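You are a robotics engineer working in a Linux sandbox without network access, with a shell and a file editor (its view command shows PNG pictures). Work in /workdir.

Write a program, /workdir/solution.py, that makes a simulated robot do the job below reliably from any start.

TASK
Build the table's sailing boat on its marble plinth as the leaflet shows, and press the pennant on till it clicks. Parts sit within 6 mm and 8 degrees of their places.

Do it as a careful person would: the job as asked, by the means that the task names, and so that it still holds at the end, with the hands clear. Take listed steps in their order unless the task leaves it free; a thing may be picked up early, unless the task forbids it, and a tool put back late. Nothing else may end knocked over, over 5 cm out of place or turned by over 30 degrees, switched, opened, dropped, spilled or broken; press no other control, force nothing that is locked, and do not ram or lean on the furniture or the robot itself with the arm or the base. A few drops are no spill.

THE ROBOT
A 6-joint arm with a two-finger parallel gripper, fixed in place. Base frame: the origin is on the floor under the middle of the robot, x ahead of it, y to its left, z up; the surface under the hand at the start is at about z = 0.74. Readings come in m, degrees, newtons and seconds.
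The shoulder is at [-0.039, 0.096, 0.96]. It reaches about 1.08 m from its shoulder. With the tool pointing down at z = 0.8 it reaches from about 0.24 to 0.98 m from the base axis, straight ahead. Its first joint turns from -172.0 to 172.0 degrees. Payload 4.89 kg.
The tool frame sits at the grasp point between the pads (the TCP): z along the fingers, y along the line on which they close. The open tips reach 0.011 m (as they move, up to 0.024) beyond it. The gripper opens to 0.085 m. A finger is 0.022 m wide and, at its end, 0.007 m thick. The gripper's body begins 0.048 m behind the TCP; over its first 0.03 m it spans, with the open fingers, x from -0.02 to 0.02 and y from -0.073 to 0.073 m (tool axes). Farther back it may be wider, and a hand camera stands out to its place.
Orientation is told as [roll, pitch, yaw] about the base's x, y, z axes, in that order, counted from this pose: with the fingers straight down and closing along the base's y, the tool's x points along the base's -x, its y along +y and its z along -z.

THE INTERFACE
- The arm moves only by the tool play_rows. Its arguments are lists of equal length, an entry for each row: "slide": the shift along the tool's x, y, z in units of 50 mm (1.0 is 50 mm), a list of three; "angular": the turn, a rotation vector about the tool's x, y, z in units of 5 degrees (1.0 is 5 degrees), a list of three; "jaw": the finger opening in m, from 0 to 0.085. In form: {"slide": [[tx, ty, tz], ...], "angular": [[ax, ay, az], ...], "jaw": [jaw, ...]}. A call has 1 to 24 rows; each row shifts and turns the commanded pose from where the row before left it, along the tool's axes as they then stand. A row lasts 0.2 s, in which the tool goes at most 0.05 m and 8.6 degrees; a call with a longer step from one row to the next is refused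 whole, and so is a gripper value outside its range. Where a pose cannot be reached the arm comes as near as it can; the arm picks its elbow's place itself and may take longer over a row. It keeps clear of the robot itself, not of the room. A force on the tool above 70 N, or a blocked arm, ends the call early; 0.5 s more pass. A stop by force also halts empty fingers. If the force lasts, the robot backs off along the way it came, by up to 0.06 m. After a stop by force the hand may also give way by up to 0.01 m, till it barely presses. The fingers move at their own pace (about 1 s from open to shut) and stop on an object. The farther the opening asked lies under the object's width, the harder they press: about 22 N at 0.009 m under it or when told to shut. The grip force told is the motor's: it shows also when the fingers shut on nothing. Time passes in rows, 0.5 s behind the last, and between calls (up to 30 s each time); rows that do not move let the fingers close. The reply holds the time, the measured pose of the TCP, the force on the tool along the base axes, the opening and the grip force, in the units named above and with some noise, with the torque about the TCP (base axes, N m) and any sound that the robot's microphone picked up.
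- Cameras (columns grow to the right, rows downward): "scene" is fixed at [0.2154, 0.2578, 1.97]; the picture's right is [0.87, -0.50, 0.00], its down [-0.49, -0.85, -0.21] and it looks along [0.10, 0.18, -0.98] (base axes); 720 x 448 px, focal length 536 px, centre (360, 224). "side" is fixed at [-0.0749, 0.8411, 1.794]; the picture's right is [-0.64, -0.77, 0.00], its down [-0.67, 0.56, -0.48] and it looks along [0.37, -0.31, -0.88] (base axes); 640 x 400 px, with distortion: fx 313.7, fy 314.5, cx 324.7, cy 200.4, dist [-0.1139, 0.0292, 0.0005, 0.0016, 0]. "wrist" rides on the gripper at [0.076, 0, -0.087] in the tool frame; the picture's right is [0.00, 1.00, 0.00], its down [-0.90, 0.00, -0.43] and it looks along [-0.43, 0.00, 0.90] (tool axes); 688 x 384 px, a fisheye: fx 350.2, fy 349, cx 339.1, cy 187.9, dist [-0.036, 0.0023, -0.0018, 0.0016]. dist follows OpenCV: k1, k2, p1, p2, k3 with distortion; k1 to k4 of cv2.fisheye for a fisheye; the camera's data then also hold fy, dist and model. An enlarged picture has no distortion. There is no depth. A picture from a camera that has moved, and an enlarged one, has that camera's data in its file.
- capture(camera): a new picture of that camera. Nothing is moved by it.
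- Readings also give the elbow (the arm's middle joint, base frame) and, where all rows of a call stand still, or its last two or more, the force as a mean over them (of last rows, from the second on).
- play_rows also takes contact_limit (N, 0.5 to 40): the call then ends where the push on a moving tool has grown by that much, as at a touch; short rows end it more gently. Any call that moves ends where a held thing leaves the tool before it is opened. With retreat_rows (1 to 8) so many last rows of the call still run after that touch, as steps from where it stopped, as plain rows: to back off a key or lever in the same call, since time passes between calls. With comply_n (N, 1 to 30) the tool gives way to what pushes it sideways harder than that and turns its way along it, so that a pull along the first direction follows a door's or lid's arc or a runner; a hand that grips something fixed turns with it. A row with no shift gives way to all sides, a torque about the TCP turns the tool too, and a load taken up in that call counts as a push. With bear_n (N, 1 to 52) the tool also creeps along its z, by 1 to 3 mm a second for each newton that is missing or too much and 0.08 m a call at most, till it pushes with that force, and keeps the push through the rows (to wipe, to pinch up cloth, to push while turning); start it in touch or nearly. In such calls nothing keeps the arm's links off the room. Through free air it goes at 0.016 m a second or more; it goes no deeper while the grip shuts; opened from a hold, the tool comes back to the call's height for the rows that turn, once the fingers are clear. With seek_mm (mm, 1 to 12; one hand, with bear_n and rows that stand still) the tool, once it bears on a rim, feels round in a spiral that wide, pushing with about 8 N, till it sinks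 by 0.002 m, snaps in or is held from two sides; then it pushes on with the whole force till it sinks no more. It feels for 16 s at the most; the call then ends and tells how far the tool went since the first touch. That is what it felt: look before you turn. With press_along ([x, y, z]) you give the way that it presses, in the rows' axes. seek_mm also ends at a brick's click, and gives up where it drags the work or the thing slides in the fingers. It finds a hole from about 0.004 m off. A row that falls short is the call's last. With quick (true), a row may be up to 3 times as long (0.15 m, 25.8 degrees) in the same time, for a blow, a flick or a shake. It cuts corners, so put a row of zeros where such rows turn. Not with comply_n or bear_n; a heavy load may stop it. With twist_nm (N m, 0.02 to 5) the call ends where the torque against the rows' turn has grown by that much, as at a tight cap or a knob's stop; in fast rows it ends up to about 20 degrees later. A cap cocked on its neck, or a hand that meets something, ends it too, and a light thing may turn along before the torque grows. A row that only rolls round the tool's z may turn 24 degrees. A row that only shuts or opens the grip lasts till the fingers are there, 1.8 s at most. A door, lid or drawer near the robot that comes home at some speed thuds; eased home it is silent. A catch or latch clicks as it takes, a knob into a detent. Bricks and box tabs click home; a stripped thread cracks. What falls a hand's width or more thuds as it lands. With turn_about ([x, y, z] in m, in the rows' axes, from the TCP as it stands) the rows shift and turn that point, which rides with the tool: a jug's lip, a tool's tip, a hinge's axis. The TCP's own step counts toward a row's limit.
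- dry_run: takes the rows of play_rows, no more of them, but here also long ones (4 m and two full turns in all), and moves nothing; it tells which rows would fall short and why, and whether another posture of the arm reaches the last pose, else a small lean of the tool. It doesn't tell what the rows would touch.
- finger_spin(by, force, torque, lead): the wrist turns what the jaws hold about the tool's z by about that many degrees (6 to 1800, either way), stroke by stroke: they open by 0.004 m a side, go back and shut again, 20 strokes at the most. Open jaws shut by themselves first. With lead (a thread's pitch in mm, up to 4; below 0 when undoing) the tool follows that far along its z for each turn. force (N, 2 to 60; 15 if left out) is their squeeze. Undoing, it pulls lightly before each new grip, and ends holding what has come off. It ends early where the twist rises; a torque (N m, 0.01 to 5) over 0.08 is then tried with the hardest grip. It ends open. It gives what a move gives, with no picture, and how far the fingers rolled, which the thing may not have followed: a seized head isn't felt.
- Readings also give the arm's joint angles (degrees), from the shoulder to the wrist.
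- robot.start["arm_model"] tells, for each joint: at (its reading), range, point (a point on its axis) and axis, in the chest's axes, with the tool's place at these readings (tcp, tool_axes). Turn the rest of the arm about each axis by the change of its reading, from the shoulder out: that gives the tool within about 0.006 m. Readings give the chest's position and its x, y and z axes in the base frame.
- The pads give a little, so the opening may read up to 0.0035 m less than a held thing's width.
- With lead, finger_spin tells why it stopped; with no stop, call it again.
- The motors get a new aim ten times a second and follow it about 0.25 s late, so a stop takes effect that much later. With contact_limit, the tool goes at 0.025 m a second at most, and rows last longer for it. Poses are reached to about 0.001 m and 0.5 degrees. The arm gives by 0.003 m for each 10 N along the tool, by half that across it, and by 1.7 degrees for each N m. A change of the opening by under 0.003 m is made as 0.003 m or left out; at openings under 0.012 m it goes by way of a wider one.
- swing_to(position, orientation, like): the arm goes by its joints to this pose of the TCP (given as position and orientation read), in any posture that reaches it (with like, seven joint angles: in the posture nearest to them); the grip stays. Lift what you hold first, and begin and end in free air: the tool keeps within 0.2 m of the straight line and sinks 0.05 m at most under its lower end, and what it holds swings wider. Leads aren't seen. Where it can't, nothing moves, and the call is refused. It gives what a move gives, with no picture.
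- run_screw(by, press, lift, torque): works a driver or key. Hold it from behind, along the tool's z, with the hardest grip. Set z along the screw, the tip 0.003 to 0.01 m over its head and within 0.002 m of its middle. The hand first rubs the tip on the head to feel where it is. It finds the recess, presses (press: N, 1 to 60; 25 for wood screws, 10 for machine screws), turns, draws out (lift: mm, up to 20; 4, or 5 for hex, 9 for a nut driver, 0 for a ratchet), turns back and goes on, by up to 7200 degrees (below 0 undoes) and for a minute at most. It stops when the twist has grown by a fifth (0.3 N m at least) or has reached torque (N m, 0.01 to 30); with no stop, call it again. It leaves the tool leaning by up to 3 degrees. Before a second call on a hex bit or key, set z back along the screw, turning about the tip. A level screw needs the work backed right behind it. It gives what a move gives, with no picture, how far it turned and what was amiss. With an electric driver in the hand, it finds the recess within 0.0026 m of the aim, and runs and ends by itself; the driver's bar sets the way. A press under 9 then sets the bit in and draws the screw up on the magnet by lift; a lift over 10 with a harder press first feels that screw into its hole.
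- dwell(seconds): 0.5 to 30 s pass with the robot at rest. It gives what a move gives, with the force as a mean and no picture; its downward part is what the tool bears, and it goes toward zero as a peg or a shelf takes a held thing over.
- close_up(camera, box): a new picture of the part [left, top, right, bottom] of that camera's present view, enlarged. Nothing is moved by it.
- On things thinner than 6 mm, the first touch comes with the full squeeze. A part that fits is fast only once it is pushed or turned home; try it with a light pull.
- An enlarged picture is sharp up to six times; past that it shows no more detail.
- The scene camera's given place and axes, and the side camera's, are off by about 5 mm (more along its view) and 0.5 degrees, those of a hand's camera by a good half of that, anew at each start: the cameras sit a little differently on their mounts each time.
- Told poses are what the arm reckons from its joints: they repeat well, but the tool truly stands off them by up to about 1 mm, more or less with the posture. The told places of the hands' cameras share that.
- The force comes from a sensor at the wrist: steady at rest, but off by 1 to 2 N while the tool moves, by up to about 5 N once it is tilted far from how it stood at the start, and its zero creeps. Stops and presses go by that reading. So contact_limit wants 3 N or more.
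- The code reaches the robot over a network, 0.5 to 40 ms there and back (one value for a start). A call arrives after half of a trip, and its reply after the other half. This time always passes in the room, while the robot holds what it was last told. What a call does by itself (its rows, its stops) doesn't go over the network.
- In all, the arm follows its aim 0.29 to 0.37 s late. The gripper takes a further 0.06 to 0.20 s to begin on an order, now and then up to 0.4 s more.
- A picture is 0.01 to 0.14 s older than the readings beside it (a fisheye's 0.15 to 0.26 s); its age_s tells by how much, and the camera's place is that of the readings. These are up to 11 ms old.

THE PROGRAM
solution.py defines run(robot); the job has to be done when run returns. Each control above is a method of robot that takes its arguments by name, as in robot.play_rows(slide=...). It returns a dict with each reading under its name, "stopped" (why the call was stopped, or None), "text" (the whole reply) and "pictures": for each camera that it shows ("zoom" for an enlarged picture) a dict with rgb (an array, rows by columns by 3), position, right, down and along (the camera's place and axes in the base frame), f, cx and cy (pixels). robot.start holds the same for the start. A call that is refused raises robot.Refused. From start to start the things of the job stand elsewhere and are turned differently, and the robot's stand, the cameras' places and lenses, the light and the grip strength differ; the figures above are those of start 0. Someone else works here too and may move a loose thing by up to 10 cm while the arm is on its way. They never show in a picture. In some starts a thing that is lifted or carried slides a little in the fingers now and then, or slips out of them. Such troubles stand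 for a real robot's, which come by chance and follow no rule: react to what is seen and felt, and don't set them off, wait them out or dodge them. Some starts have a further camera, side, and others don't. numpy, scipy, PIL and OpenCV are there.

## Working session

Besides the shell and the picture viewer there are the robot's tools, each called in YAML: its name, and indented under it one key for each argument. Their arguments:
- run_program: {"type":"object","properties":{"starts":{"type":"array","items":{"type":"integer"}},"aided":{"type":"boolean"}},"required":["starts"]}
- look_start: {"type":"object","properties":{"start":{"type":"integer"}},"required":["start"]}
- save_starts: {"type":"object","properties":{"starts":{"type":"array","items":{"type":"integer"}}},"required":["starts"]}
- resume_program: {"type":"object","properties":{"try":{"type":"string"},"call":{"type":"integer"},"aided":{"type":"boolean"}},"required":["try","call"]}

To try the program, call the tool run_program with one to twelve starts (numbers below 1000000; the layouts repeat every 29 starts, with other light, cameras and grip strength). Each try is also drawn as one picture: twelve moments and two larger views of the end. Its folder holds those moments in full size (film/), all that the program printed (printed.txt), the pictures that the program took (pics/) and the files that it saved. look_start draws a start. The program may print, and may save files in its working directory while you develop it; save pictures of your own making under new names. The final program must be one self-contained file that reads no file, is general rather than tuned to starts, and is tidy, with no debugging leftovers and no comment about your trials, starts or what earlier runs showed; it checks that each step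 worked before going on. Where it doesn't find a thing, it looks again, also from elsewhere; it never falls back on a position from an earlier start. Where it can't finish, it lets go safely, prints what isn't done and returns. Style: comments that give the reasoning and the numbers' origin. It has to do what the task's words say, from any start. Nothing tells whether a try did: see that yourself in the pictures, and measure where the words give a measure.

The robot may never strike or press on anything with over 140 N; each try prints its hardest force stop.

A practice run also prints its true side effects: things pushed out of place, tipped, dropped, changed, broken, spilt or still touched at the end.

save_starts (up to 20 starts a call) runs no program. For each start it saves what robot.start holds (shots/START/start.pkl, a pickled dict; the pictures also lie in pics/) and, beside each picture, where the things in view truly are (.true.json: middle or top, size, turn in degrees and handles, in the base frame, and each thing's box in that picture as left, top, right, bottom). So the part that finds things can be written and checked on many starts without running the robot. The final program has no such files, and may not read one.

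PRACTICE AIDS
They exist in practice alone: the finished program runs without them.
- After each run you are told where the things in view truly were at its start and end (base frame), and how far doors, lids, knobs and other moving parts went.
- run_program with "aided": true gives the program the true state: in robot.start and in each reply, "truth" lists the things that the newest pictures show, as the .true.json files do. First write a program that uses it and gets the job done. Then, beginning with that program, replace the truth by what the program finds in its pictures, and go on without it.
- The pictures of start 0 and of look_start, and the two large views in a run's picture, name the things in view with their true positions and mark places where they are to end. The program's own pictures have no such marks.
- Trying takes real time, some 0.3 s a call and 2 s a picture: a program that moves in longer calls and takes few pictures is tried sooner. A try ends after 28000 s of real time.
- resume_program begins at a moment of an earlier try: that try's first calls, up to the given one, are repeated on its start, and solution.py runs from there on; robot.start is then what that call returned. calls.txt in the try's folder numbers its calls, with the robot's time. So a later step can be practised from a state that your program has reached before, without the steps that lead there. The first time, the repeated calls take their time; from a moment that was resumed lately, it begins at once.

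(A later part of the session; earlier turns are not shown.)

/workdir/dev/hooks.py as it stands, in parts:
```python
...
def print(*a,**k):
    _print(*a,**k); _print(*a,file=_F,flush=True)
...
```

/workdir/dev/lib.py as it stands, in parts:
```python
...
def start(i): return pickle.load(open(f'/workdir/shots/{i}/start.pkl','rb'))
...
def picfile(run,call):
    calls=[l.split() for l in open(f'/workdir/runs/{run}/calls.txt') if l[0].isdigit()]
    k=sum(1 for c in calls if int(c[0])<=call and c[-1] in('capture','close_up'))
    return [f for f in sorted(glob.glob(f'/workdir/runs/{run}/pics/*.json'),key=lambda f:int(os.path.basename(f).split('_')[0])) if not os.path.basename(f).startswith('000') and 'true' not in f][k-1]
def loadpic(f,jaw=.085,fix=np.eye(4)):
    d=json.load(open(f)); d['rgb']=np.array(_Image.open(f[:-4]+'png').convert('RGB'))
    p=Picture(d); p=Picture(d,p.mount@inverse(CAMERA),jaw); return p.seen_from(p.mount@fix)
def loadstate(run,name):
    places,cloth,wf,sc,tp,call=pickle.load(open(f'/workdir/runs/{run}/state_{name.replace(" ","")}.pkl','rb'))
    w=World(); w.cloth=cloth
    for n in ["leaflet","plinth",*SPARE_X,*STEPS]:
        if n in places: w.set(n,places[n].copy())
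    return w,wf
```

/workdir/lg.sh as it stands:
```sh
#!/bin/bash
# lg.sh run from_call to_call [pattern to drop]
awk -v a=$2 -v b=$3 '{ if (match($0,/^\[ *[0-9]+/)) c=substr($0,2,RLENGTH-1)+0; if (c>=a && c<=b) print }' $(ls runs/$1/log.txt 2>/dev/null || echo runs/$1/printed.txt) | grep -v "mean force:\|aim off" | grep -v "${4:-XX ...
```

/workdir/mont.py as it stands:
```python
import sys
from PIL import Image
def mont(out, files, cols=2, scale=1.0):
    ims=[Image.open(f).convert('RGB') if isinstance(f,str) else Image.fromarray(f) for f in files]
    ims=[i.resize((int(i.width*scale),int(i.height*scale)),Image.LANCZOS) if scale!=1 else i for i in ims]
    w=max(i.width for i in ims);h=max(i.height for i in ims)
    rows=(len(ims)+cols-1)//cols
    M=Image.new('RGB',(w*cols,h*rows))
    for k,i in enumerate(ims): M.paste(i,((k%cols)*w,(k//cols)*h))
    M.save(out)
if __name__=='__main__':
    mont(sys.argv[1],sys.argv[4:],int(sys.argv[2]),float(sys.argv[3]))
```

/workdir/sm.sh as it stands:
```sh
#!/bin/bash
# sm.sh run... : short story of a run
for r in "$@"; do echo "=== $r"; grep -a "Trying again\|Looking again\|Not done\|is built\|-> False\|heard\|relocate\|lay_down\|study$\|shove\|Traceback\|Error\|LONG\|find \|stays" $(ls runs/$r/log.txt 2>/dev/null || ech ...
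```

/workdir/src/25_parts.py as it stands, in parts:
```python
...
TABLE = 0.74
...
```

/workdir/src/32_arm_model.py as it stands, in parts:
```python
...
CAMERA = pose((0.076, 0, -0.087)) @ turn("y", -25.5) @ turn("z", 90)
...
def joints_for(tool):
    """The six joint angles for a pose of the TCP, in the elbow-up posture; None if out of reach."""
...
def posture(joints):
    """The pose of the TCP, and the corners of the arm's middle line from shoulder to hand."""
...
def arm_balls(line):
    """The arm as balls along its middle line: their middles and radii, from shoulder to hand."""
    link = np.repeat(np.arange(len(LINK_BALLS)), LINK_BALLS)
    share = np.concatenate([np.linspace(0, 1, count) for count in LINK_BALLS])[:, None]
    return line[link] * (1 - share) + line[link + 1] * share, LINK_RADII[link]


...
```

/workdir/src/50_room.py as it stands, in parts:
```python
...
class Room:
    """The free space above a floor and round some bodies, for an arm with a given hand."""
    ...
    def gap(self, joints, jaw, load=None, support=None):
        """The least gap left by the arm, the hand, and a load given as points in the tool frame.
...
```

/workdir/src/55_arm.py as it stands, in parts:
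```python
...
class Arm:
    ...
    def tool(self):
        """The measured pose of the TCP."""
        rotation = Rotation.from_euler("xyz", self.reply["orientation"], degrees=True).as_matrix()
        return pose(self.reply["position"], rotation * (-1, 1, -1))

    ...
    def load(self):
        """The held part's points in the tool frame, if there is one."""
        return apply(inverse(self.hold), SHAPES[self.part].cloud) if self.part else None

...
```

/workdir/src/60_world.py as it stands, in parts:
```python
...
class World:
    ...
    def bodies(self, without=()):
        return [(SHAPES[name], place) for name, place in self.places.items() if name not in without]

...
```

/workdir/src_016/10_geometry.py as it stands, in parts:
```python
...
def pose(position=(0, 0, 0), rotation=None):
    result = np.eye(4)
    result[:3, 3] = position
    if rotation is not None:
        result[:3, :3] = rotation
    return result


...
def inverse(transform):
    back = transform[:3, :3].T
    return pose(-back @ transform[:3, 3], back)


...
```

```bash
cd /workdir; ./sm.sh 022_start16 022_start17 022_start18 022_start19; grep -an "slipped\|route ->" runs/022_start16/log.txt | cut -c1-200
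```

```text
=== 022_start16
Trying again, as the wheel has slipped out of the fingers.
[165   259]   relocate wheel
[172   272]    measure -> False
Trying again, as the wheel was not as it had been seen.
Trying again, as the wheel has slipped out of the fingers.
[221   350]  take_aim -> False
[221   350]  study
[259   417]   . 24  [ 530.1 -534.  1084.8] F [1.2, 0.2, -0.1] w 0.0207 heard: thud stopped in row 13: the held thing left the tool
Trying again, as the rudder has slipped out of the fingers.
[470   728]  . 2  [ 629.3 -369.9 1026.7] F [1.3, 0.7, 16.2] w 0.0 heard: snap
The boat is built, and its pennant has clicked.
=== 022_start17
[188   333]   relocate wheel
Trying again, as the fingers met something at the wheel.
[424   695]  . 2  [ 476.5  523.  1026. ] F [0.5, 0.4, 16.6] w 0.0 heard: snap hardest press of base, trunk or arm so far: 68 N stops so far:
The boat is built, and its pennant has clicked.
=== 022_start18
[ 61   128]  take_aim -> False
[ 61   128]  study
[ 99   189]  take_aim -> False
[ 99   189]  study
[262   442]  take_aim -> False
[262   442]  study
[312   520]  lower -> False
[312   520]  study
[410   672]  . 2  [ 476.4  521.2 1027.3] F [-0.5, -0.1, 16.3] w 0.0 heard: snap
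The boat is built, and its pennant has clicked.
=== 022_start19
[121   208]   relocate lifebuoy
[127   217]    measure -> False
[133   225]    identify -> False
[133   225]    find lifebuoy
Trying again, as the grip failed at the lifebuoy.
[230   364]  lower -> False
[230   364]  study
[284   445]  take_aim -> False
[284   445]  study
[478   744]  . 2  [ 442.6  487.  1027.5] F [0.0, 0.6, 15.8] w 0.0 heard: snap
The boat is built, and its pennant has clicked.
122:[ 41    86]   route -> plinth w 0.058 tcp [-0.    0.   -3.08] z [ 0.  0. -1.] 1.1s
151:[ 76   136]   route -> hull w 0.036 tcp [-23.     0.    27.61] z [ 0.  0. -1.] 0.0s
176:[107   177]   route -> hull w 0.036 tcp [-0.    0.   25.91] z [ 0.  0. -1.] 0.1s
201:[138   219]   route -> hull w 0.032299999999999995 tcp [-22.55   4.67  34.78] z [ 0.77 -0.25 -0.59] 0.1s
211:Trying again, as the wheel has slipped out of the fingers.
229:[162   253]   route -> hull w 0.032299999999999995 tcp [-22.55   4.67  34.78] z [ 0.77 -0.25 -0.59] 0.0s
262:[179   280]   route -> hull w 0.032299999999999995 tcp [-22.55   4.67  34.78] z [ 0.77 -0.25 -0.59] 0.2s
272:Trying again, as the wheel has slipped out of the fingers.
290:[204   322]   route -> hull w 0.032299999999999995 tcp [-22.55   4.67  34.78] z [ 0.77 -0.25 -0.59] 0.1s
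323:[241   385]   route -> None w 0.042 tcp [-13.    19.7   14.69] z [ 0.   -0.77 -0.64] 1.2s
333:Trying again, as the rudder has slipped out of the fingers.
352:[266   427]   route -> None w 0.042 tcp [-13.   -19.7   14.69] z [-0.    0.77 -0.64] 1.3s
374:[296   473]   route -> hull w 0.012 tcp [-13.    0.   27.3] z [ 0.  0. -1.] 0.0s
400:[328   519]   route -> hull w 0.011 tcp [  4.29  -1.15 114.22] z [-0.33  0.09 -0.94] 1.1s
426:[360   567]   route -> hull w 0.008 tcp [ 1.56  0.   30.84] z [-0.17  0.   -0.98] 0.3s
452:[394   614]   route -> hull w 0.011 tcp [  3.08   0.   165.46] z [-0.34  0.   -0.94] 0.6s
482:[424   666]   route -> main sail w 0.015 tcp [-0.    0.   27.96] z [ 0.  0. -1.] 0.1s
```

```bash
cd /workdir; ./lg.sh 021_start3 195 262 "presence"
```

```text
[196   328]    . 8 5 [433.5 654.  854.8] F [0.2, 0.3, 0.1] w 0.0484 
[197   330]    . 6 5 [434. 654. 843.] F [0.1, 0.2, 0.6] w 0.0484 
[202   334]    feel [-0.11  0.12  0.62] [433.9 654.2 843.3] 0.0484
[205   338]   feel [ 0.18  0.02 -0.06] [433.7 653.7 851.1] 0.0344
[207   341]   feel [ 0.04 -0.18 -0.34] [434.  654.  879.3] 0.0344
[207   341]  take_aim 0.35
[210   344]   fit#95 lifebuoy q=0.90 d=0.08 moved [ 0.36 -0.01 -0.15] [-0.73  0.16  0.66] err [ 1.22 -0.08  0.84]
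[210   344]   fit#96 hull q=0.93 d=0.01 moved [ 0.75 -0.88  0.02] [-0.    0.    0.08] err [ 0.17  0.1  -0.3 ]
[210   344]  take_aim -> True
[210   344]  lower
[216   354]   . 22 4 [431.8 654.6 843.4] F [0.3, 0.4, 0.1] w 0.0344 TOUCH 22
[216   354]  lower -> True
[216   354]  release
[218   357]   measure lifebuoy
[221   360]    fit#97 lifebuoy q=0.85 d=0.11 moved [-0.07 -0.25  1.3 ] [ 0.11 -0.11  0.56] err [ 1.43 -0.47  0.32]
[221   360]   measure -> True
[221   360] DONE lifebuoy [-0.07 -0.25  1.3 ] [ 0.11 -0.11  0.56] cpu 54 pics 39
[221   360] build wheel
[221   360]  refresh
[222   360]   measure wheel
[225   364]    fit#98 wheel q=0.75 d=0.09 moved [-0.08  0.04  0.18] [-0.   -0.04  0.03] err [0.33 1.11 0.83]
[225   364]   measure -> True
[225   364]  pick wheel
[225   364]   route
[225   364]   route -> hull w 0.032299999999999995 tcp [-8.   -6.12 38.27] z [ 0.    0.38 -0.92] 10.5s
[229   386]   fit#99 wheel q=0.86 d=0.06 moved [-0.87  0.63  0.16] [ 0.02 -0.03 -0.12] err [-0.61  0.56  0.84]
[229   386]   grasp 0.032299999999999995
[231   389]    . 8 5 [171.5 533.5 812.4] F [0.6, 0.0, 0.8] w 0.044 
[232   390]    . 6 5 [170.1 534.4 801.5] F [0.0, -0.2, 0.8] w 0.044 
[234   392]    feel [-0.19 -0.08  0.66] [170.1 534.4 801.5] 0.044
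[237   396]   feel [-0.33 -0.3  -0.47] [170.2 534.3 808.7] 0.0316
[239   398]   feel [ 0.86  0.26 -0.35] [170.  534.5 820.7] 0.0316
[239   398]  take_aim 0.35
Trying again, as there is no free way for the arm.
[239   398]  refresh
[240   398]  take_aim 0.35
Trying again, as there is no free way for the arm.
[240   398]  lay_down
[242   409]   . 24 3.5 [303.7 459.2 799.7] F [0.3, -0.4, 1.2] w 0.0316 TOUCH 22
[244   413]   identify wheel
[247   415]    fit#100 wheel q=0.85 d=0.29 moved [-0.73 -0.41 -1.05] [ 1.6  -1.39  1.21] err [-0.12  1.63 -0.52]
[247   415]    fit#101 wheel q=0.12 d=0.84 moved [ 0.39 -0.29  0.31] [ 1.48  1.43 -0.24] err [-0.82 -0.27 -0.63]
[247   415]    fit#102 wheel q=0.20 d=0.78 moved [ 0.33  0.51 -1.4 ] [0.2  1.19 0.02] err [-2.41 -3.41  2.21]
[247   415]    fit#103 wheel q=0.12 d=0.85 moved [-0.44  0.15  0.36] [-0.62 -4.41  1.25] err [-1.91  1.93  2.18]
[247   415]    fit#104 wheel q=0.23 d=0.86 moved [ 0.16  0.5  -0.46] [-1.22 -0.28 -0.52] err [-0.88  1.88 -2.44]
[247   415]   identify -> True
[247   415]  refresh
[248   415]  pick wheel
[248   415]   route
[248   415]   route -> None w 0.0625 tcp [-17.     4.73   9.2 ] z [ 0.94 -0.34  0.  ] 6.2s
[251   425]   fit#105 wheel q=0.92 d=0.13 moved [ 0.17  0.16 -0.07] [-0.34  0.26 -0.1 ] err [-0.25  1.35 -0.49]
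[251   425]   grasp 0.0625
[253   428]    . 8 5 [321.6 504.7 773.6] F [0.9, 0.3, -0.3] w 0.0753 
[254   430]    . 7 5 [318.  500.  763.1] F [1.0, -0.1, 0.3] w 0.0753 
[259   434]    feel [ 1.25 -0.27 -0.19] [317.8 500.9 763. ] 0.0753
[262   438]   feel [ 0.78 -0.1  -0.27] [317.9 500.8 770.5] 0.062
```

```bash
cd /workdir; grep -an "hardest" runs/*/log.txt runs/*/printed.txt | cut -c1-260 | awk -F: '!s[$1]++'; ./lg.sh 022_start17 160 215 "presence"
```

```text
runs/022_start17/log.txt:242:[186   330]    . 7 5 [ 18.1 686.2 767.2] F [2.6, 1.4, 0.5] w 0.0452 the forearm leant on something, up to 72 N hardest press of base, trunk or arm so far: 68 N stops so far: 1 stopped in row 7: the arm was blocked (for
runs/006_start0/printed.txt:125:stops so far: 4, the hardest at 108 N
[161   290]   feel [ 0.76 -0.04 -0.37] [216.5 878.  778.2] 0.0316
[163   292]   feel [ 0.28  0.3  -0.64] [216.3 878.  789.7] 0.0316
[163   292]  take_aim 0.35
[167   300]   fit#82 wheel q=0.87 d=0.10 moved [ 0.8  -0.42  0.93] [-0.48 -0.33 -0.09] err [-0.27 -1.22 -0.35]
[167   300]  take_aim -> True
[167   300]  lower
[173   307]   . 8 4 [  9.8 704.6 770.7] F [0.5, 0.1, 0.1] w 0.0316 TOUCH 8
[173   307]  lower -> True
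[173   307]  release
[175   310]   measure wheel
[178   313]    fit#83 wheel q=0.92 d=0.06 moved [-0.3   0.06  0.39] [ 0.26  0.16 -0.08] err [-0.2  -1.15  0.19]
[178   313]   measure -> True
[178   313]  refresh
[179   313]  pick wheel
[179   313]   route
[179   313]   route -> hull w 0.032299999999999995 tcp [-17.5    6.29  38.69] z [ 0.5  -0.33 -0.8 ] 1.7s
[183   325]   fit#84 wheel q=0.88 d=0.09 moved [0.13 0.04 0.34] [-0.22 -0.12 -0.05] err [-0.12 -1.49  0.07]
[183   325]   grasp 0.032299999999999995
[185   328]    . 8 5 [ 20.8 677.7 769.8] F [1.6, 0.5, 1.2] w 0.0452 
[186   330]    . 7 5 [ 18.1 686.2 767.2] F [2.6, 1.4, 0.5] w 0.0452 the forearm leant on something, up to 72 N hardest press of base, trunk or arm so far: 68 N stops so f
[186   330]   grasp -> the fingers met something
[188   333]   relocate wheel
[188   333]    measure wheel 0.008
[195   346]     fit#85 wheel q=0.87 d=0.11 moved [ 0.43 -0.33 -0.47] [ 0.09 -0.03  0.03] err [-0.47 -1.01 -0.35]
[195   346]    measure -> True
Trying again, as the fingers met something at the wheel.
[195   346]  refresh
[196   346]  pick wheel
[196   346]   route
[196   346]   route -> hull w 0.032299999999999995 tcp [-21.51   6.34  38.8 ] z [ 0.77 -0.25 -0.59] 1.7s
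[199   354]   fit#86 wheel q=0.77 d=0.19 moved [-0.16  0.24  0.81] [ 0.    0.09 -0.16] err [-0.23 -1.83 -0.21]
[199   354]   grasp 0.032299999999999995
[202   358]    . 8 5 [ 19.2 680.9 776.8] F [1.8, 0.8, 1.6] w 0.0452 hardest press of base, trunk or arm so far: 68 N stops so far: 1
[203   360]    . 6 5 [ 16.2 688.1 766.8] F [1.6, 0.6, 0.8] w 0.0452 hardest press of base, trunk or arm so far: 68 N stops so far: 1
[208   364]    feel [2.29 0.98 0.9 ] [ 15.7 687.3 766.9] 0.0452
[211   368]   feel [1.27 0.82 0.09] [ 15.8 687.3 775.4] 0.0316
[213   370]   feel [1.68 1.26 0.33] [ 16.  687.4 786.7] 0.0316
[213   370]  take_aim 0.35
```

```bash
cd /workdir; ./lg.sh 022_start16 136 226 "presence"
```

```text
[137   219]    fit#76 lifebuoy q=0.81 d=0.16 moved [-0.62 -1.04  0.42] [0.49 0.14 0.09] err [-0.4   0.4   0.52]
[137   219]   measure -> True
[137   219] DONE lifebuoy [-0.62 -1.04  0.42] [0.49 0.14 0.09] cpu 37 pics 26
[137   219] build wheel
[137   219]  refresh
[138   219]  pick wheel
[138   219]   route
[138   219]   route -> hull w 0.032299999999999995 tcp [-22.55   4.67  34.78] z [ 0.77 -0.25 -0.59] 0.1s
[141   225]   fit#77 wheel q=0.91 d=0.07 moved [ 0.02 -0.29  0.27] [ 0.08  0.53 -0.14] err [1.36 0.56 0.07]
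[141   225]   grasp 0.032299999999999995
[143   228]    . 8 5 [ 640.8 -179.   776.6] F [1.6, 2.0, 2.0] w 0.0448 
[144   230]    . 7 5 [ 636.3 -184.7  768.1] F [1.5, 2.5, 2.2] w 0.0448 
[149   235]    feel [1.48 2.45 2.03] [ 637.9 -185.4  769.2] 0.0448
[152   238]   feel [1.29 2.19 0.72] [ 637.1 -185.3  776.9] 0.0316
[154   241]   feel [1.36 2.6  1.05] [ 637.2 -185.6  788.6] 0.0316
[154   241]  take_aim 0.35
[155   242]   . 24  [ 648.9 -201.5  822.1] F [1.6, 1.9, 1.3] w 0.0 stopped in row 5: the held thing left the tool; the commanded pose is now the measured one
Trying again, as the wheel has slipped out of the fingers.
[155   242]  find wheel
[158   247]   identify wheel
[161   253]    fit#78 wheel q=0.91 d=0.09 moved [-0.1   0.01 -0.83] [ 0.85 -0.21  0.24] err [0.95 0.62 0.05]
[161   253]    fit#79 wheel q=0.40 d=0.57 moved [-0.07 -0.83  0.37] [-3.06  0.38 -0.9 ] err [ 5.05  1.57 -0.41]
[161   253]    fit#80 wheel q=0.23 d=0.73 moved [ 0.01  0.05 -1.28] [ 0.28 -0.06  0.22] err [ 2.08 -0.9   1.38]
[161   253]    fit#81 wheel q=0.22 d=0.76 moved [ 0.91 -0.83  0.25] [-1.34 -1.2  -0.02] err [3.72 0.3  1.37]
[161   253]    fit#82 wheel q=0.26 d=0.70 moved [0.64 0.01 0.35] [ 0.18 -0.03  0.05] err [-0.08  1.85  4.14]
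[161   253]   identify -> True
[161   253]  refresh
[162   253]  pick wheel
[162   253]   route
[162   253]   route -> hull w 0.032299999999999995 tcp [-22.55   4.67  34.78] z [ 0.77 -0.25 -0.59] 0.0s
[165   259]   fit#83 wheel q=0.00 d=0.97 moved [ 0.   -0.24 -0.32] [ 0.48 -0.07  0.01] err [-49.18  -7.82   0.05]
[165   259]   relocate wheel
[165   259]    measure wheel 0.008
[172   272]     fit#84 wheel q=0.01 d=0.98 moved [ 0.01 -0.02 -0.82] [0.34 0.01 0.04] err [-49.73  -7.85   0.03]
[172   272]    measure -> False
[172   272]    identify wheel
[175   275]     fit#85 wheel q=0.14 d=0.85 moved [-0.24 -0.21 -0.9 ] [ 0.77 -1.11  0.38] err [-6.08 -6.43  1.4 ]
[175   275]     fit#86 wheel q=0.21 d=0.90 moved [-0.08 -0.28  1.14] [ 0.29 -1.58 -0.26] err [-7.58 -2.8   4.18]
[175   275]     fit#87 wheel q=0.14 d=0.87 moved [ 0.31 -0.31 -0.55] [-0.76 -0.6   0.03] err [-7.3  -4.75  1.39]
[175   275]     fit#88 wheel q=0.21 d=0.92 moved [-0.06  0.34 -0.49] [1.45 0.27 0.14] err [-7.06 -4.4  -0.07]
[175   275]     fit#89 wheel q=0.11 d=0.88 moved [-0.1   1.09  0.74] [ 1.8  -0.03  0.38] err [-4.21 -6.03 -0.45]
[178   280]     fit#90 wheel q=0.19 d=0.80 moved [-0.69 -1.8  -2.08] [ 0.86 -0.46  4.56] err [ 5.34  2.24 -3.29]
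[178   280]     fit#91 wheel q=0.86 d=0.13 moved [-1.29  0.62 -0.91] [  0.55  -8.97 -22.6 ] err [ 1.11  0.   -0.08]
[178   280]     fit#92 wheel q=0.23 d=0.87 moved [-1.09 -1.38  0.28] [ 0.53 -1.79  0.21] err [ 6.67  3.95 -3.67]
[178   280]     fit#93 wheel q=0.36 d=0.65 moved [ 1.28  3.12 -0.32] [ 0.26  0.42 15.77] err [ 0.67 -0.05 -0.19]
[178   280]     fit#94 wheel q=0.31 d=0.79 moved [ 1.55  0.46 -2.62] [  1.59  -1.92 -15.89] err [ 2.19  0.24 -0.47]
[178   280]    identify -> True
Trying again, as the wheel was not as it had been seen.
[178   280]  refresh
[179   280]  pick wheel
[179   280]   route
[179   280]   route -> hull w 0.032299999999999995 tcp [-22.55   4.67  34.78] z [ 0.77 -0.25 -0.59] 0.2s
[183   292]   fit#95 wheel q=0.83 d=0.13 moved [0.27 0.43 0.8 ] [ 0.05  0.24 -0.42] err [ 1.61  0.78 -0.38]
[183   292]   grasp 0.032299999999999995
[185   295]    . 8 5 [ 702.8 -174.6  777.4] F [1.9, 2.8, 1.9] w 0.0448 
[186   297]    . 6 5 [ 697.3 -180.6  768.2] F [1.8, 2.2, 2.3] w 0.0448 
[191   301]    feel [1.71 2.49 1.63] [ 697.5 -180.5  768.3] 0.0448
[194   305]   feel [1.33 2.39 0.82] [ 697.2 -180.2  775.3] 0.0316
[196   307]   feel [1.59 2.67 1.02] [ 697.2 -180.5  787.8] 0.0316
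[196   307]  take_aim 0.35
[197   310]   . 24  [ 724.3 -153.5  856.3] F [1.7, 3.3, 1.7] w 0.0 stopped in row 12: the held thing left the tool; the commanded pose is now the measured one
Trying again, as the wheel has slipped out of the fingers.
[197   310]  find wheel
[200   316]   identify wheel
[203   322]    fit#96 wheel q=0.93 d=0.08 moved [-0.12  0.11  0.47] [ 2.14 -0.12  0.1 ] err [1.64 0.56 0.05]
[203   322]    fit#97 wheel q=0.24 d=0.79 moved [-0.02  0.01 -0.17] [-0.36 -0.18  0.32] err [ 2.38 -1.08  1.38]
[203   322]    fit#98 wheel q=0.34 d=0.80 moved [ 0.34  0.06 -0.04] [-0.02 -2.39  0.67] err [2.5  2.   4.18]
[203   322]    fit#99 wheel q=0.40 d=0.71 moved [ 0.07  0.16 -1.76] [-0.78  1.6  -1.45] err [2.29 0.19 1.42]
[203   322]    fit#100 wheel q=0.27 d=0.71 moved [ 0.03  1.88 -1.2 ] [6.76 0.61 1.69] err [ 1.55 -2.13 -0.54]
[203   322]   identify -> True
[203   322]  refresh
[204   322]  pick wheel
[204   322]   route
[204   322]   route -> hull w 0.032299999999999995 tcp [-22.55   4.67  34.78] z [ 0.77 -0.25 -0.59] 0.1s
[207   327]   fit#101 wheel q=0.80 d=0.16 moved [0.34 0.29 0.08] [ 0.12  0.09 -0.19] err [ 1.59  0.84 -0.3 ]
[207   327]   grasp 0.032299999999999995
[209   330]    . 8 5 [ 737.8 -189.6  777.8] F [2.1, 2.3, 2.4] w 0.0445 
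[210   332]    . 6 5 [ 733.  -195.   768.5] F [1.7, 2.8, 1.9] w 0.0445 
[212   334]    feel [1.82 2.69 2.23] [ 733.  -195.   768.5] 0.0445
[215   337]   feel [1.43 2.62 1.12] [ 733.  -194.8  776.3] 0.0316
[217   340]   feel [1.68 2.5  1.04] [ 732.9 -194.9  788.3] 0.0316
[217   340]  take_aim 0.35
[221   350]   fit#102 wheel q=0.26 d=0.64 moved [-1.42  0.15 -0.6 ] [-0.87  1.76  2.3 ] err [ 0.99 -0.47  2.35]
[221   350]   fit#103 wheel q=0.26 d=0.64 moved [-1.42  0.15 -0.6 ] [-0.87  1.76  2.3 ] err [ 0.99 -0.47  2.35]
[221   350]  take_aim -> False
[221   350]  study
[225   359]   fit#104 wheel q=0.89 d=0.06 moved [-0.55 -0.83 -2.07] [-0.24  0.25  0.23] err [-1.31 -0.17  0.53]
[225   359]  study -> True
[225   359]  take_aim 0.6
```

```bash
cd /workdir; sed -n 183,190p runs/022_start17/calls.txt | cut -c1-400; ls runs/022_start17/film runs/022_start17/pics | head -120 | tr '\n' ' '; cat dev/lib.py
```

```text
183 324.8 s close_up
184 325.8 s play_rows
185 328.0 s play_rows
186 330.2 s play_rows
187 331.0 s play_rows
188 333.1 s play_rows
189 338.6 s play_rows
190 339.7 s play_rows
runs/022_start17/film: 00_0s.png 01_42s.png 02_89s.png 03_131s.png 04_179s.png 05_219s.png 06_301s.png 07_365s.png 08_474s.png 09_620s.png 10_667s.png 11_748s.png  runs/022_start17/pics: 000_scene.json 000_scene.png 000_side.json 000_side.png 000_wrist.json 000_wrist.png 003_scene.json 003_scene.png 007_zoom.json 007_zoom.png 011_zoom.json 011_zoom.png 014_zoom.json 014_zoom.png 018_zoom.json 018_zoom.png 021_zoom.json 021_zoom.png 025_zoom.json 025_zoom.png 030_zoom.json 030_zoom.png 034_zoom.json 034_zoom.png 038_zoom.json 038_zoom.png 043_zoom.json 043_zoom.png 048_zoom.json 048_zoom.png 053_zoom.json 053_zoom.png 054_scene.json 054_scene.png 058_zoom.json 058_zoom.png 078_zoom.json 078_zoom.png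 091_zoom.json 091_zoom.png 096_zoom.json 096_zoom.png 097_scene.json 097_scene.png 100_zoom.json 100_zoom.png 121_zoom.json 121_zoom.png 133_zoom.json 133_zoom.png 134_scene.json 134_scene.png 137_zoom.json 137_zoom.png 156_zoom.json 156_zoom.png 168_zoom.json 168_zoom.png 169_scene.json 169_scene.png 174_zoom.json 174_zoom.png 193_zoom.json 193_zoom.png 205_zoom.json 205_zoom.png 206_scene.json 206_scene.png 210_zoom.json 210_zoom.png 220_zoom.json 220_zoom.png 223_zoom.json 223_zoom.png 224_scene.json 224_scene.png 227_zoom.json 227_zoom.png 246_zoom.json 246_zoom.png 259_zoom.json 259_zoom.png 260_scene.json 260_scene.png 264_zoom.json 264_zoom.png 279_zoom.json 279_zoom.png 291_zoom.json 291_zoom.png 292_scene.json 292_scene.png 295_zoom.json 295_zoom.png 313_zoom.json 313_zoom.png 322_zoom.json 322_zoom.png 323_scene.json 323_scene.png 326_zoom.json 326_zoom.png 343_zoom.json 343_zoom.png 355_zoom.json import sys,pickle,json,time,os,glob
sys.path[:0]=['/workdir','/workdir/dev']
for _f in sorted(glob.glob('/workdir/src/*.py')): exec(compile(open(_f).read(),_f,'exec'))
from mont import mont
np.set_printoptions(precision=3,suppress=True,linewidth=200)
def overlay(pic,bodies,only=None,r=8,im=None,col=(255,0,255)):
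    im=np.ascontiguousarray(pic.rgb.astype(np.uint8)) if im is None else im
    for k,(sh,pl) in enumerate(bodies):
        if only is not None and k not in only: continue
        o=Outline(pic,sh,pl,bodies[:k]+bodies[k+1:]+pic.hand)
        for p in o.pixels: cv2.circle(im,tuple(np.round(p*8).astype(int)),r,col,-1,cv2.LINE_AA,3)
    return im
NAMES={'boat hull':'hull','blue cabin':'cabin','red lifebuoy':'lifebuoy','steering wheel':'wheel','boat rudder':'rudder','blue mizzen sail':'mizzen','orange jib sail':'jib','white main sail':'main sail','red pennant':'pennant','sail block':'sail block','fittings block':'fittings block','marble plinth':'plinth','leaflet':'leaflet'}
def truth(i):
    th={}
    for f in glob.glob(f'/workdir/shots/{i}/pics/*.true.json'):
        for x in json.load(open(f))['things']: th[NAMES.get(x['name'],x['name'])]=x
    return th
def start(i): return pickle.load(open(f'/workdir/shots/{i}/start.pkl','rb'))
from PIL import Image as _Image
def picfile(run,call):
    calls=[l.split() for l in open(f'/workdir/runs/{run}/calls.txt') if l[0].isdigit()]
    k=sum(1 for c in calls if int(c[0])<=call and c[-1] in('capture','close_up'))
    return [f for f in sorted(glob.glob(f'/workdir/runs/{run}/pics/*.json'),key=lambda f:int(os.path.basename(f).split('_')[0])) if not os.path.basename(f).startswith('000') and 'true' not in f][k-1]
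def loadpic(f,jaw=.085,fix=np.eye(4)):
    d=json.load(open(f)); d['rgb']=np.array(_Image.open(f[:-4]+'png').convert('RGB'))
    p=Picture(d); p=Picture(d,p.mount@inverse(CAMERA),jaw); return p.seen_from(p.mount@fix)
def loadstate(run,name):
    places,cloth,wf,sc,tp,call=pickle.load(open(f'/workdir/runs/{run}/state_{name.replace(" ","")}.pkl','rb'))
    w=World(); w.cloth=cloth
    for n in ["leaflet","plinth",*SPARE_X,*STEPS]:
        if n in places: w.set(n,places[n].copy())
    return w,wf
```

View /workdir/runs/022_start17/film.png

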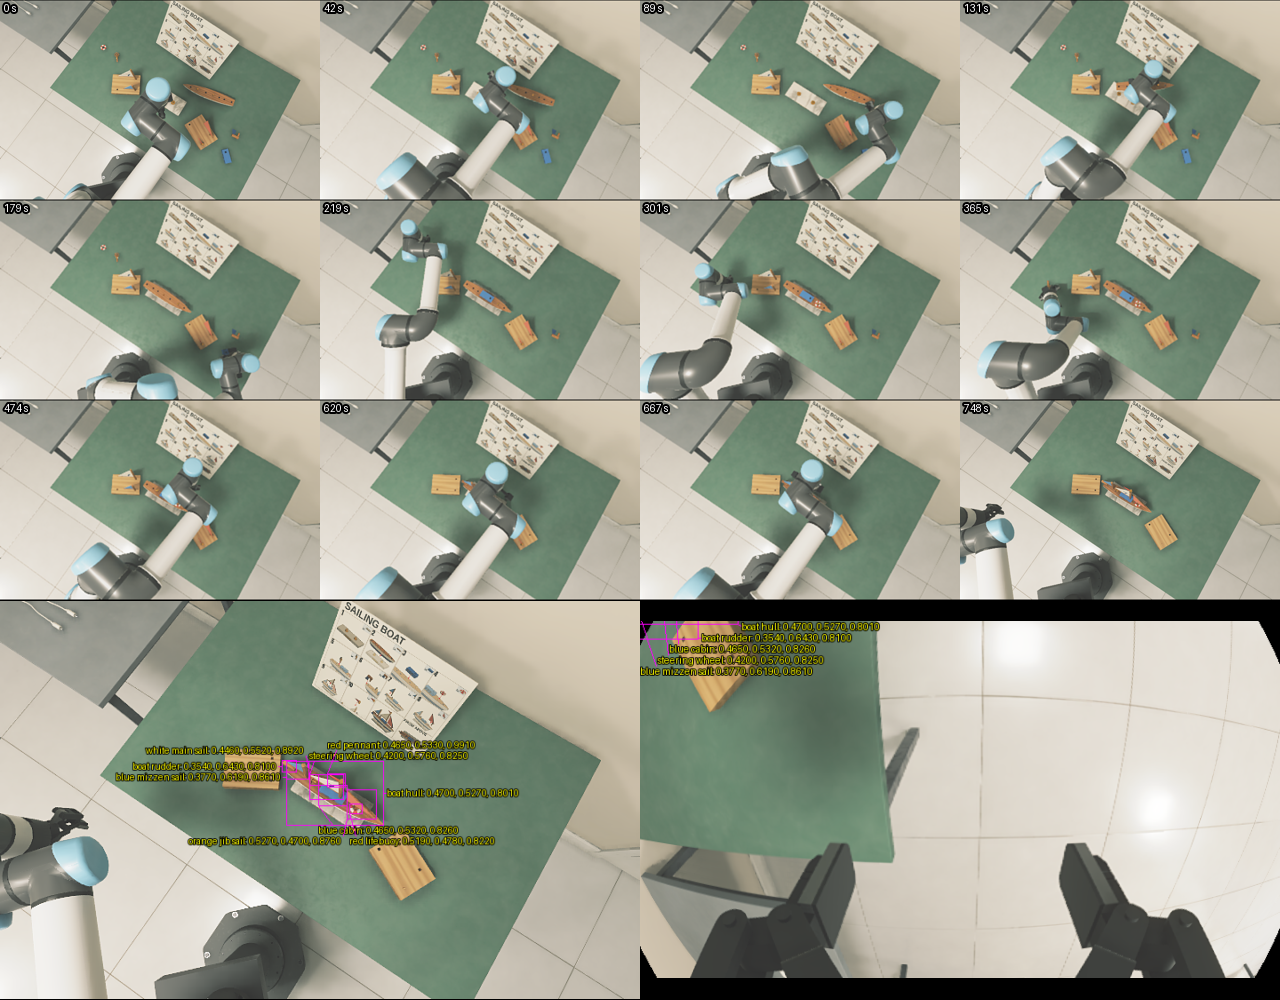

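```bash
cd /workdir/dev; cat > /tmp/a.py <<'EOF'
from lib import *
for call in (183,199):
    f=picfile('022_start17',call); p=loadpic(f); tool=p.mount@inverse(CAMERA)
    for d in (0,0.04,0.05):
        t=tool@pose((0,0,d)); j=joints_for(t); print(f,t[:3,3],t[:3,2],j)
    tl,line=posture(j); print(line)
    w,_=loadstate('022_start17','lifebuoy'); print(w.cloth)
    b,r=arm_balls(line); print((b[:,2]-r-TABLE).min(), Room(w.bodies(['wheel'])).gap(j,.045,support=TABLE))
EOF
PYTHONPATH=. python /tmp/a.py
```

```text
  File "/tmp/a.py", line 1, in <module>
    from lib import *
  File "/workdir/dev/lib.py", line 3, in <module>
    for _f in sorted(glob.glob('/workdir/src/*.py')): exec(compile(open(_f).read(),_f,'exec'))
                                                      ~~~~^^^^^^^^^^^^^^^^^^^^^^^^^^^^^^^^^^^^
  File "/workdir/src/00_head.py", line 6, in <module>
    import cv2
ModuleNotFoundError: No module named 'cv2'
```

View /workdir/runs/022_start17/film/07_365s.png

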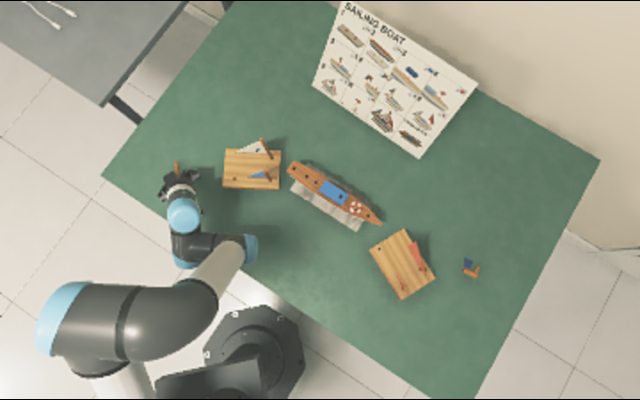

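```bash
cd /workdir/dev; PYTHONPATH=.:$PYTHONPATH python /tmp/a.py; python - <<'EOF'
import pickle
s=pickle.load(open('/workdir/shots/17/start.pkl','rb')); print(s.keys()); print(s['arm_model'])
EOF
```

```text
/workdir/runs/022_start17/pics/210_zoom.json [0.032 0.648 0.788] [-0.33   0.803 -0.496] [ 66.366  52.037 122.469 225.084  51.396 152.816]
/workdir/runs/022_start17/pics/210_zoom.json [0.019 0.68  0.768] [-0.33   0.803 -0.496] [ 69.445  55.948 116.059 224.057  53.8   155.239]
/workdir/runs/022_start17/pics/210_zoom.json [0.016 0.688 0.764] [-0.33   0.803 -0.496] [ 70.157  56.914 114.422 223.702  54.363 155.778]
[[ 0.06   0.     0.96 ]
 [-0.066  0.045  0.96 ]
 [ 0.055  0.38   1.192]
 [ 0.181  0.335  1.192]
 [ 0.201  0.39   0.804]
 [ 0.075  0.436  0.804]
 [ 0.096  0.493  0.884]
 [ 0.051  0.602  0.817]]
[[ 1.307  0.457]
 [ 1.297  0.448]
 [ 1.175  0.326]
 [ 0.891  0.043]
 [ 0.775 -0.071]
 [ 0.749 -0.097]
 [ 0.727 -0.119]
 [ 0.611 -0.094]
 [ 0.304  0.212]
 [-0.219  0.741]
 [-0.229  0.752]
 [-0.228  0.764]
 [-0.088  0.909]
 [ 0.26   1.256]
 [ 0.275  1.271]
 [ 0.282  1.276]
 [ 0.588  1.21 ]
 [ 1.263  0.527]
 [ 1.3    0.489]
 [ 1.311  0.477]
 [ 1.313  0.474]]
0.0044821474922778215 0.004482147492277877
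/workdir/runs/022_start17/pics/227_zoom.json [0.028 0.658 0.804] [-0.247  0.597 -0.763] [ 71.804  37.725 119.378 189.807  65.075 -33.003]
/workdir/runs/022_start17/pics/227_zoom.json [0.018 0.682 0.774] [-0.247  0.597 -0.763] [ 73.666  43.579 114.792 191.783  66.091 -31.289]
/workdir/runs/022_start17/pics/227_zoom.json [0.016 0.688 0.766] [-0.247  0.597 -0.763] [ 74.107  44.998 113.577 192.15   66.334 -30.887]
[[ 0.06   0.     0.96 ]
 [-0.069  0.037  0.96 ]
 [ 0.013  0.326  1.261]
 [ 0.142  0.289  1.261]
 [ 0.182  0.427  0.896]
 [ 0.053  0.463  0.896]
 [ 0.075  0.544  0.951]
 [ 0.042  0.624  0.848]]
[[ 1.307  0.457]
 [ 1.297  0.448]
 [ 1.175  0.326]
 [ 0.891  0.043]
 [ 0.775 -0.071]
 [ 0.749 -0.097]
 [ 0.727 -0.119]
 [ 0.611 -0.094]
 [ 0.304  0.212]
 [-0.219  0.741]
 [-0.229  0.752]
 [-0.228  0.764]
 [-0.088  0.909]
 [ 0.26   1.256]
 [ 0.275  1.271]
 [ 0.282  1.276]
 [ 0.588  1.21 ]
 [ 1.263  0.527]
 [ 1.3    0.489]
 [ 1.311  0.477]
 [ 1.313  0.474]]
0.06389980493059477 0.014665461380361622
dict_keys(['stopped', 'text', 'time', 'position', 'orientation', 'contact_force', 'wrist_torque', 'grip_width', 'grip_force', 'joint angles', 'elbow', 'chest position', 'chest axes', 'pictures', 'arm_model'])
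{'at': [39.85, 10.89, 0.0, 91.74, 102.59, 89.98, 39.85], 'range': [[-170.0, 170.0], [-95.0, 112.0], [0.0, 0.0], [2.0, 164.0], [-66.0, 273.0], [-170.0, 170.0], [-175.0, 175.0]], 'point': [[0.06, 0.0, 0.0], [-0.0284, 0.1059, 0.0], [-0.0284, 0.1059, 0.0], [0.1171, 0.0568, 0.4174], [0.4108, 0.3019, 0.3317], [0.3294, 0.3994, 0.3317], [0.4061, 0.4635, 0.2316]], 'axis': [[0.0, 0.0, 1.0], [-0.6408, 0.7677, 0.0], [0.0, 0.0, 0.0], [-0.6408, 0.7677, 0.0], [0.6408, -0.7677, 0.0], [-0.7677, -0.6408, 0.0006], [-0.0007, -0.0002, -1.0]], 'slides': [False, False, False, False, False, False, False], 'tcp': [0.406, 0.4635, 0.0896], 'tool_axes': [[-1.0, 0.0, 0.0007], [0.0, 1.0, -0.0002], [-0.0007, -0.0002, -1.0]]}
```

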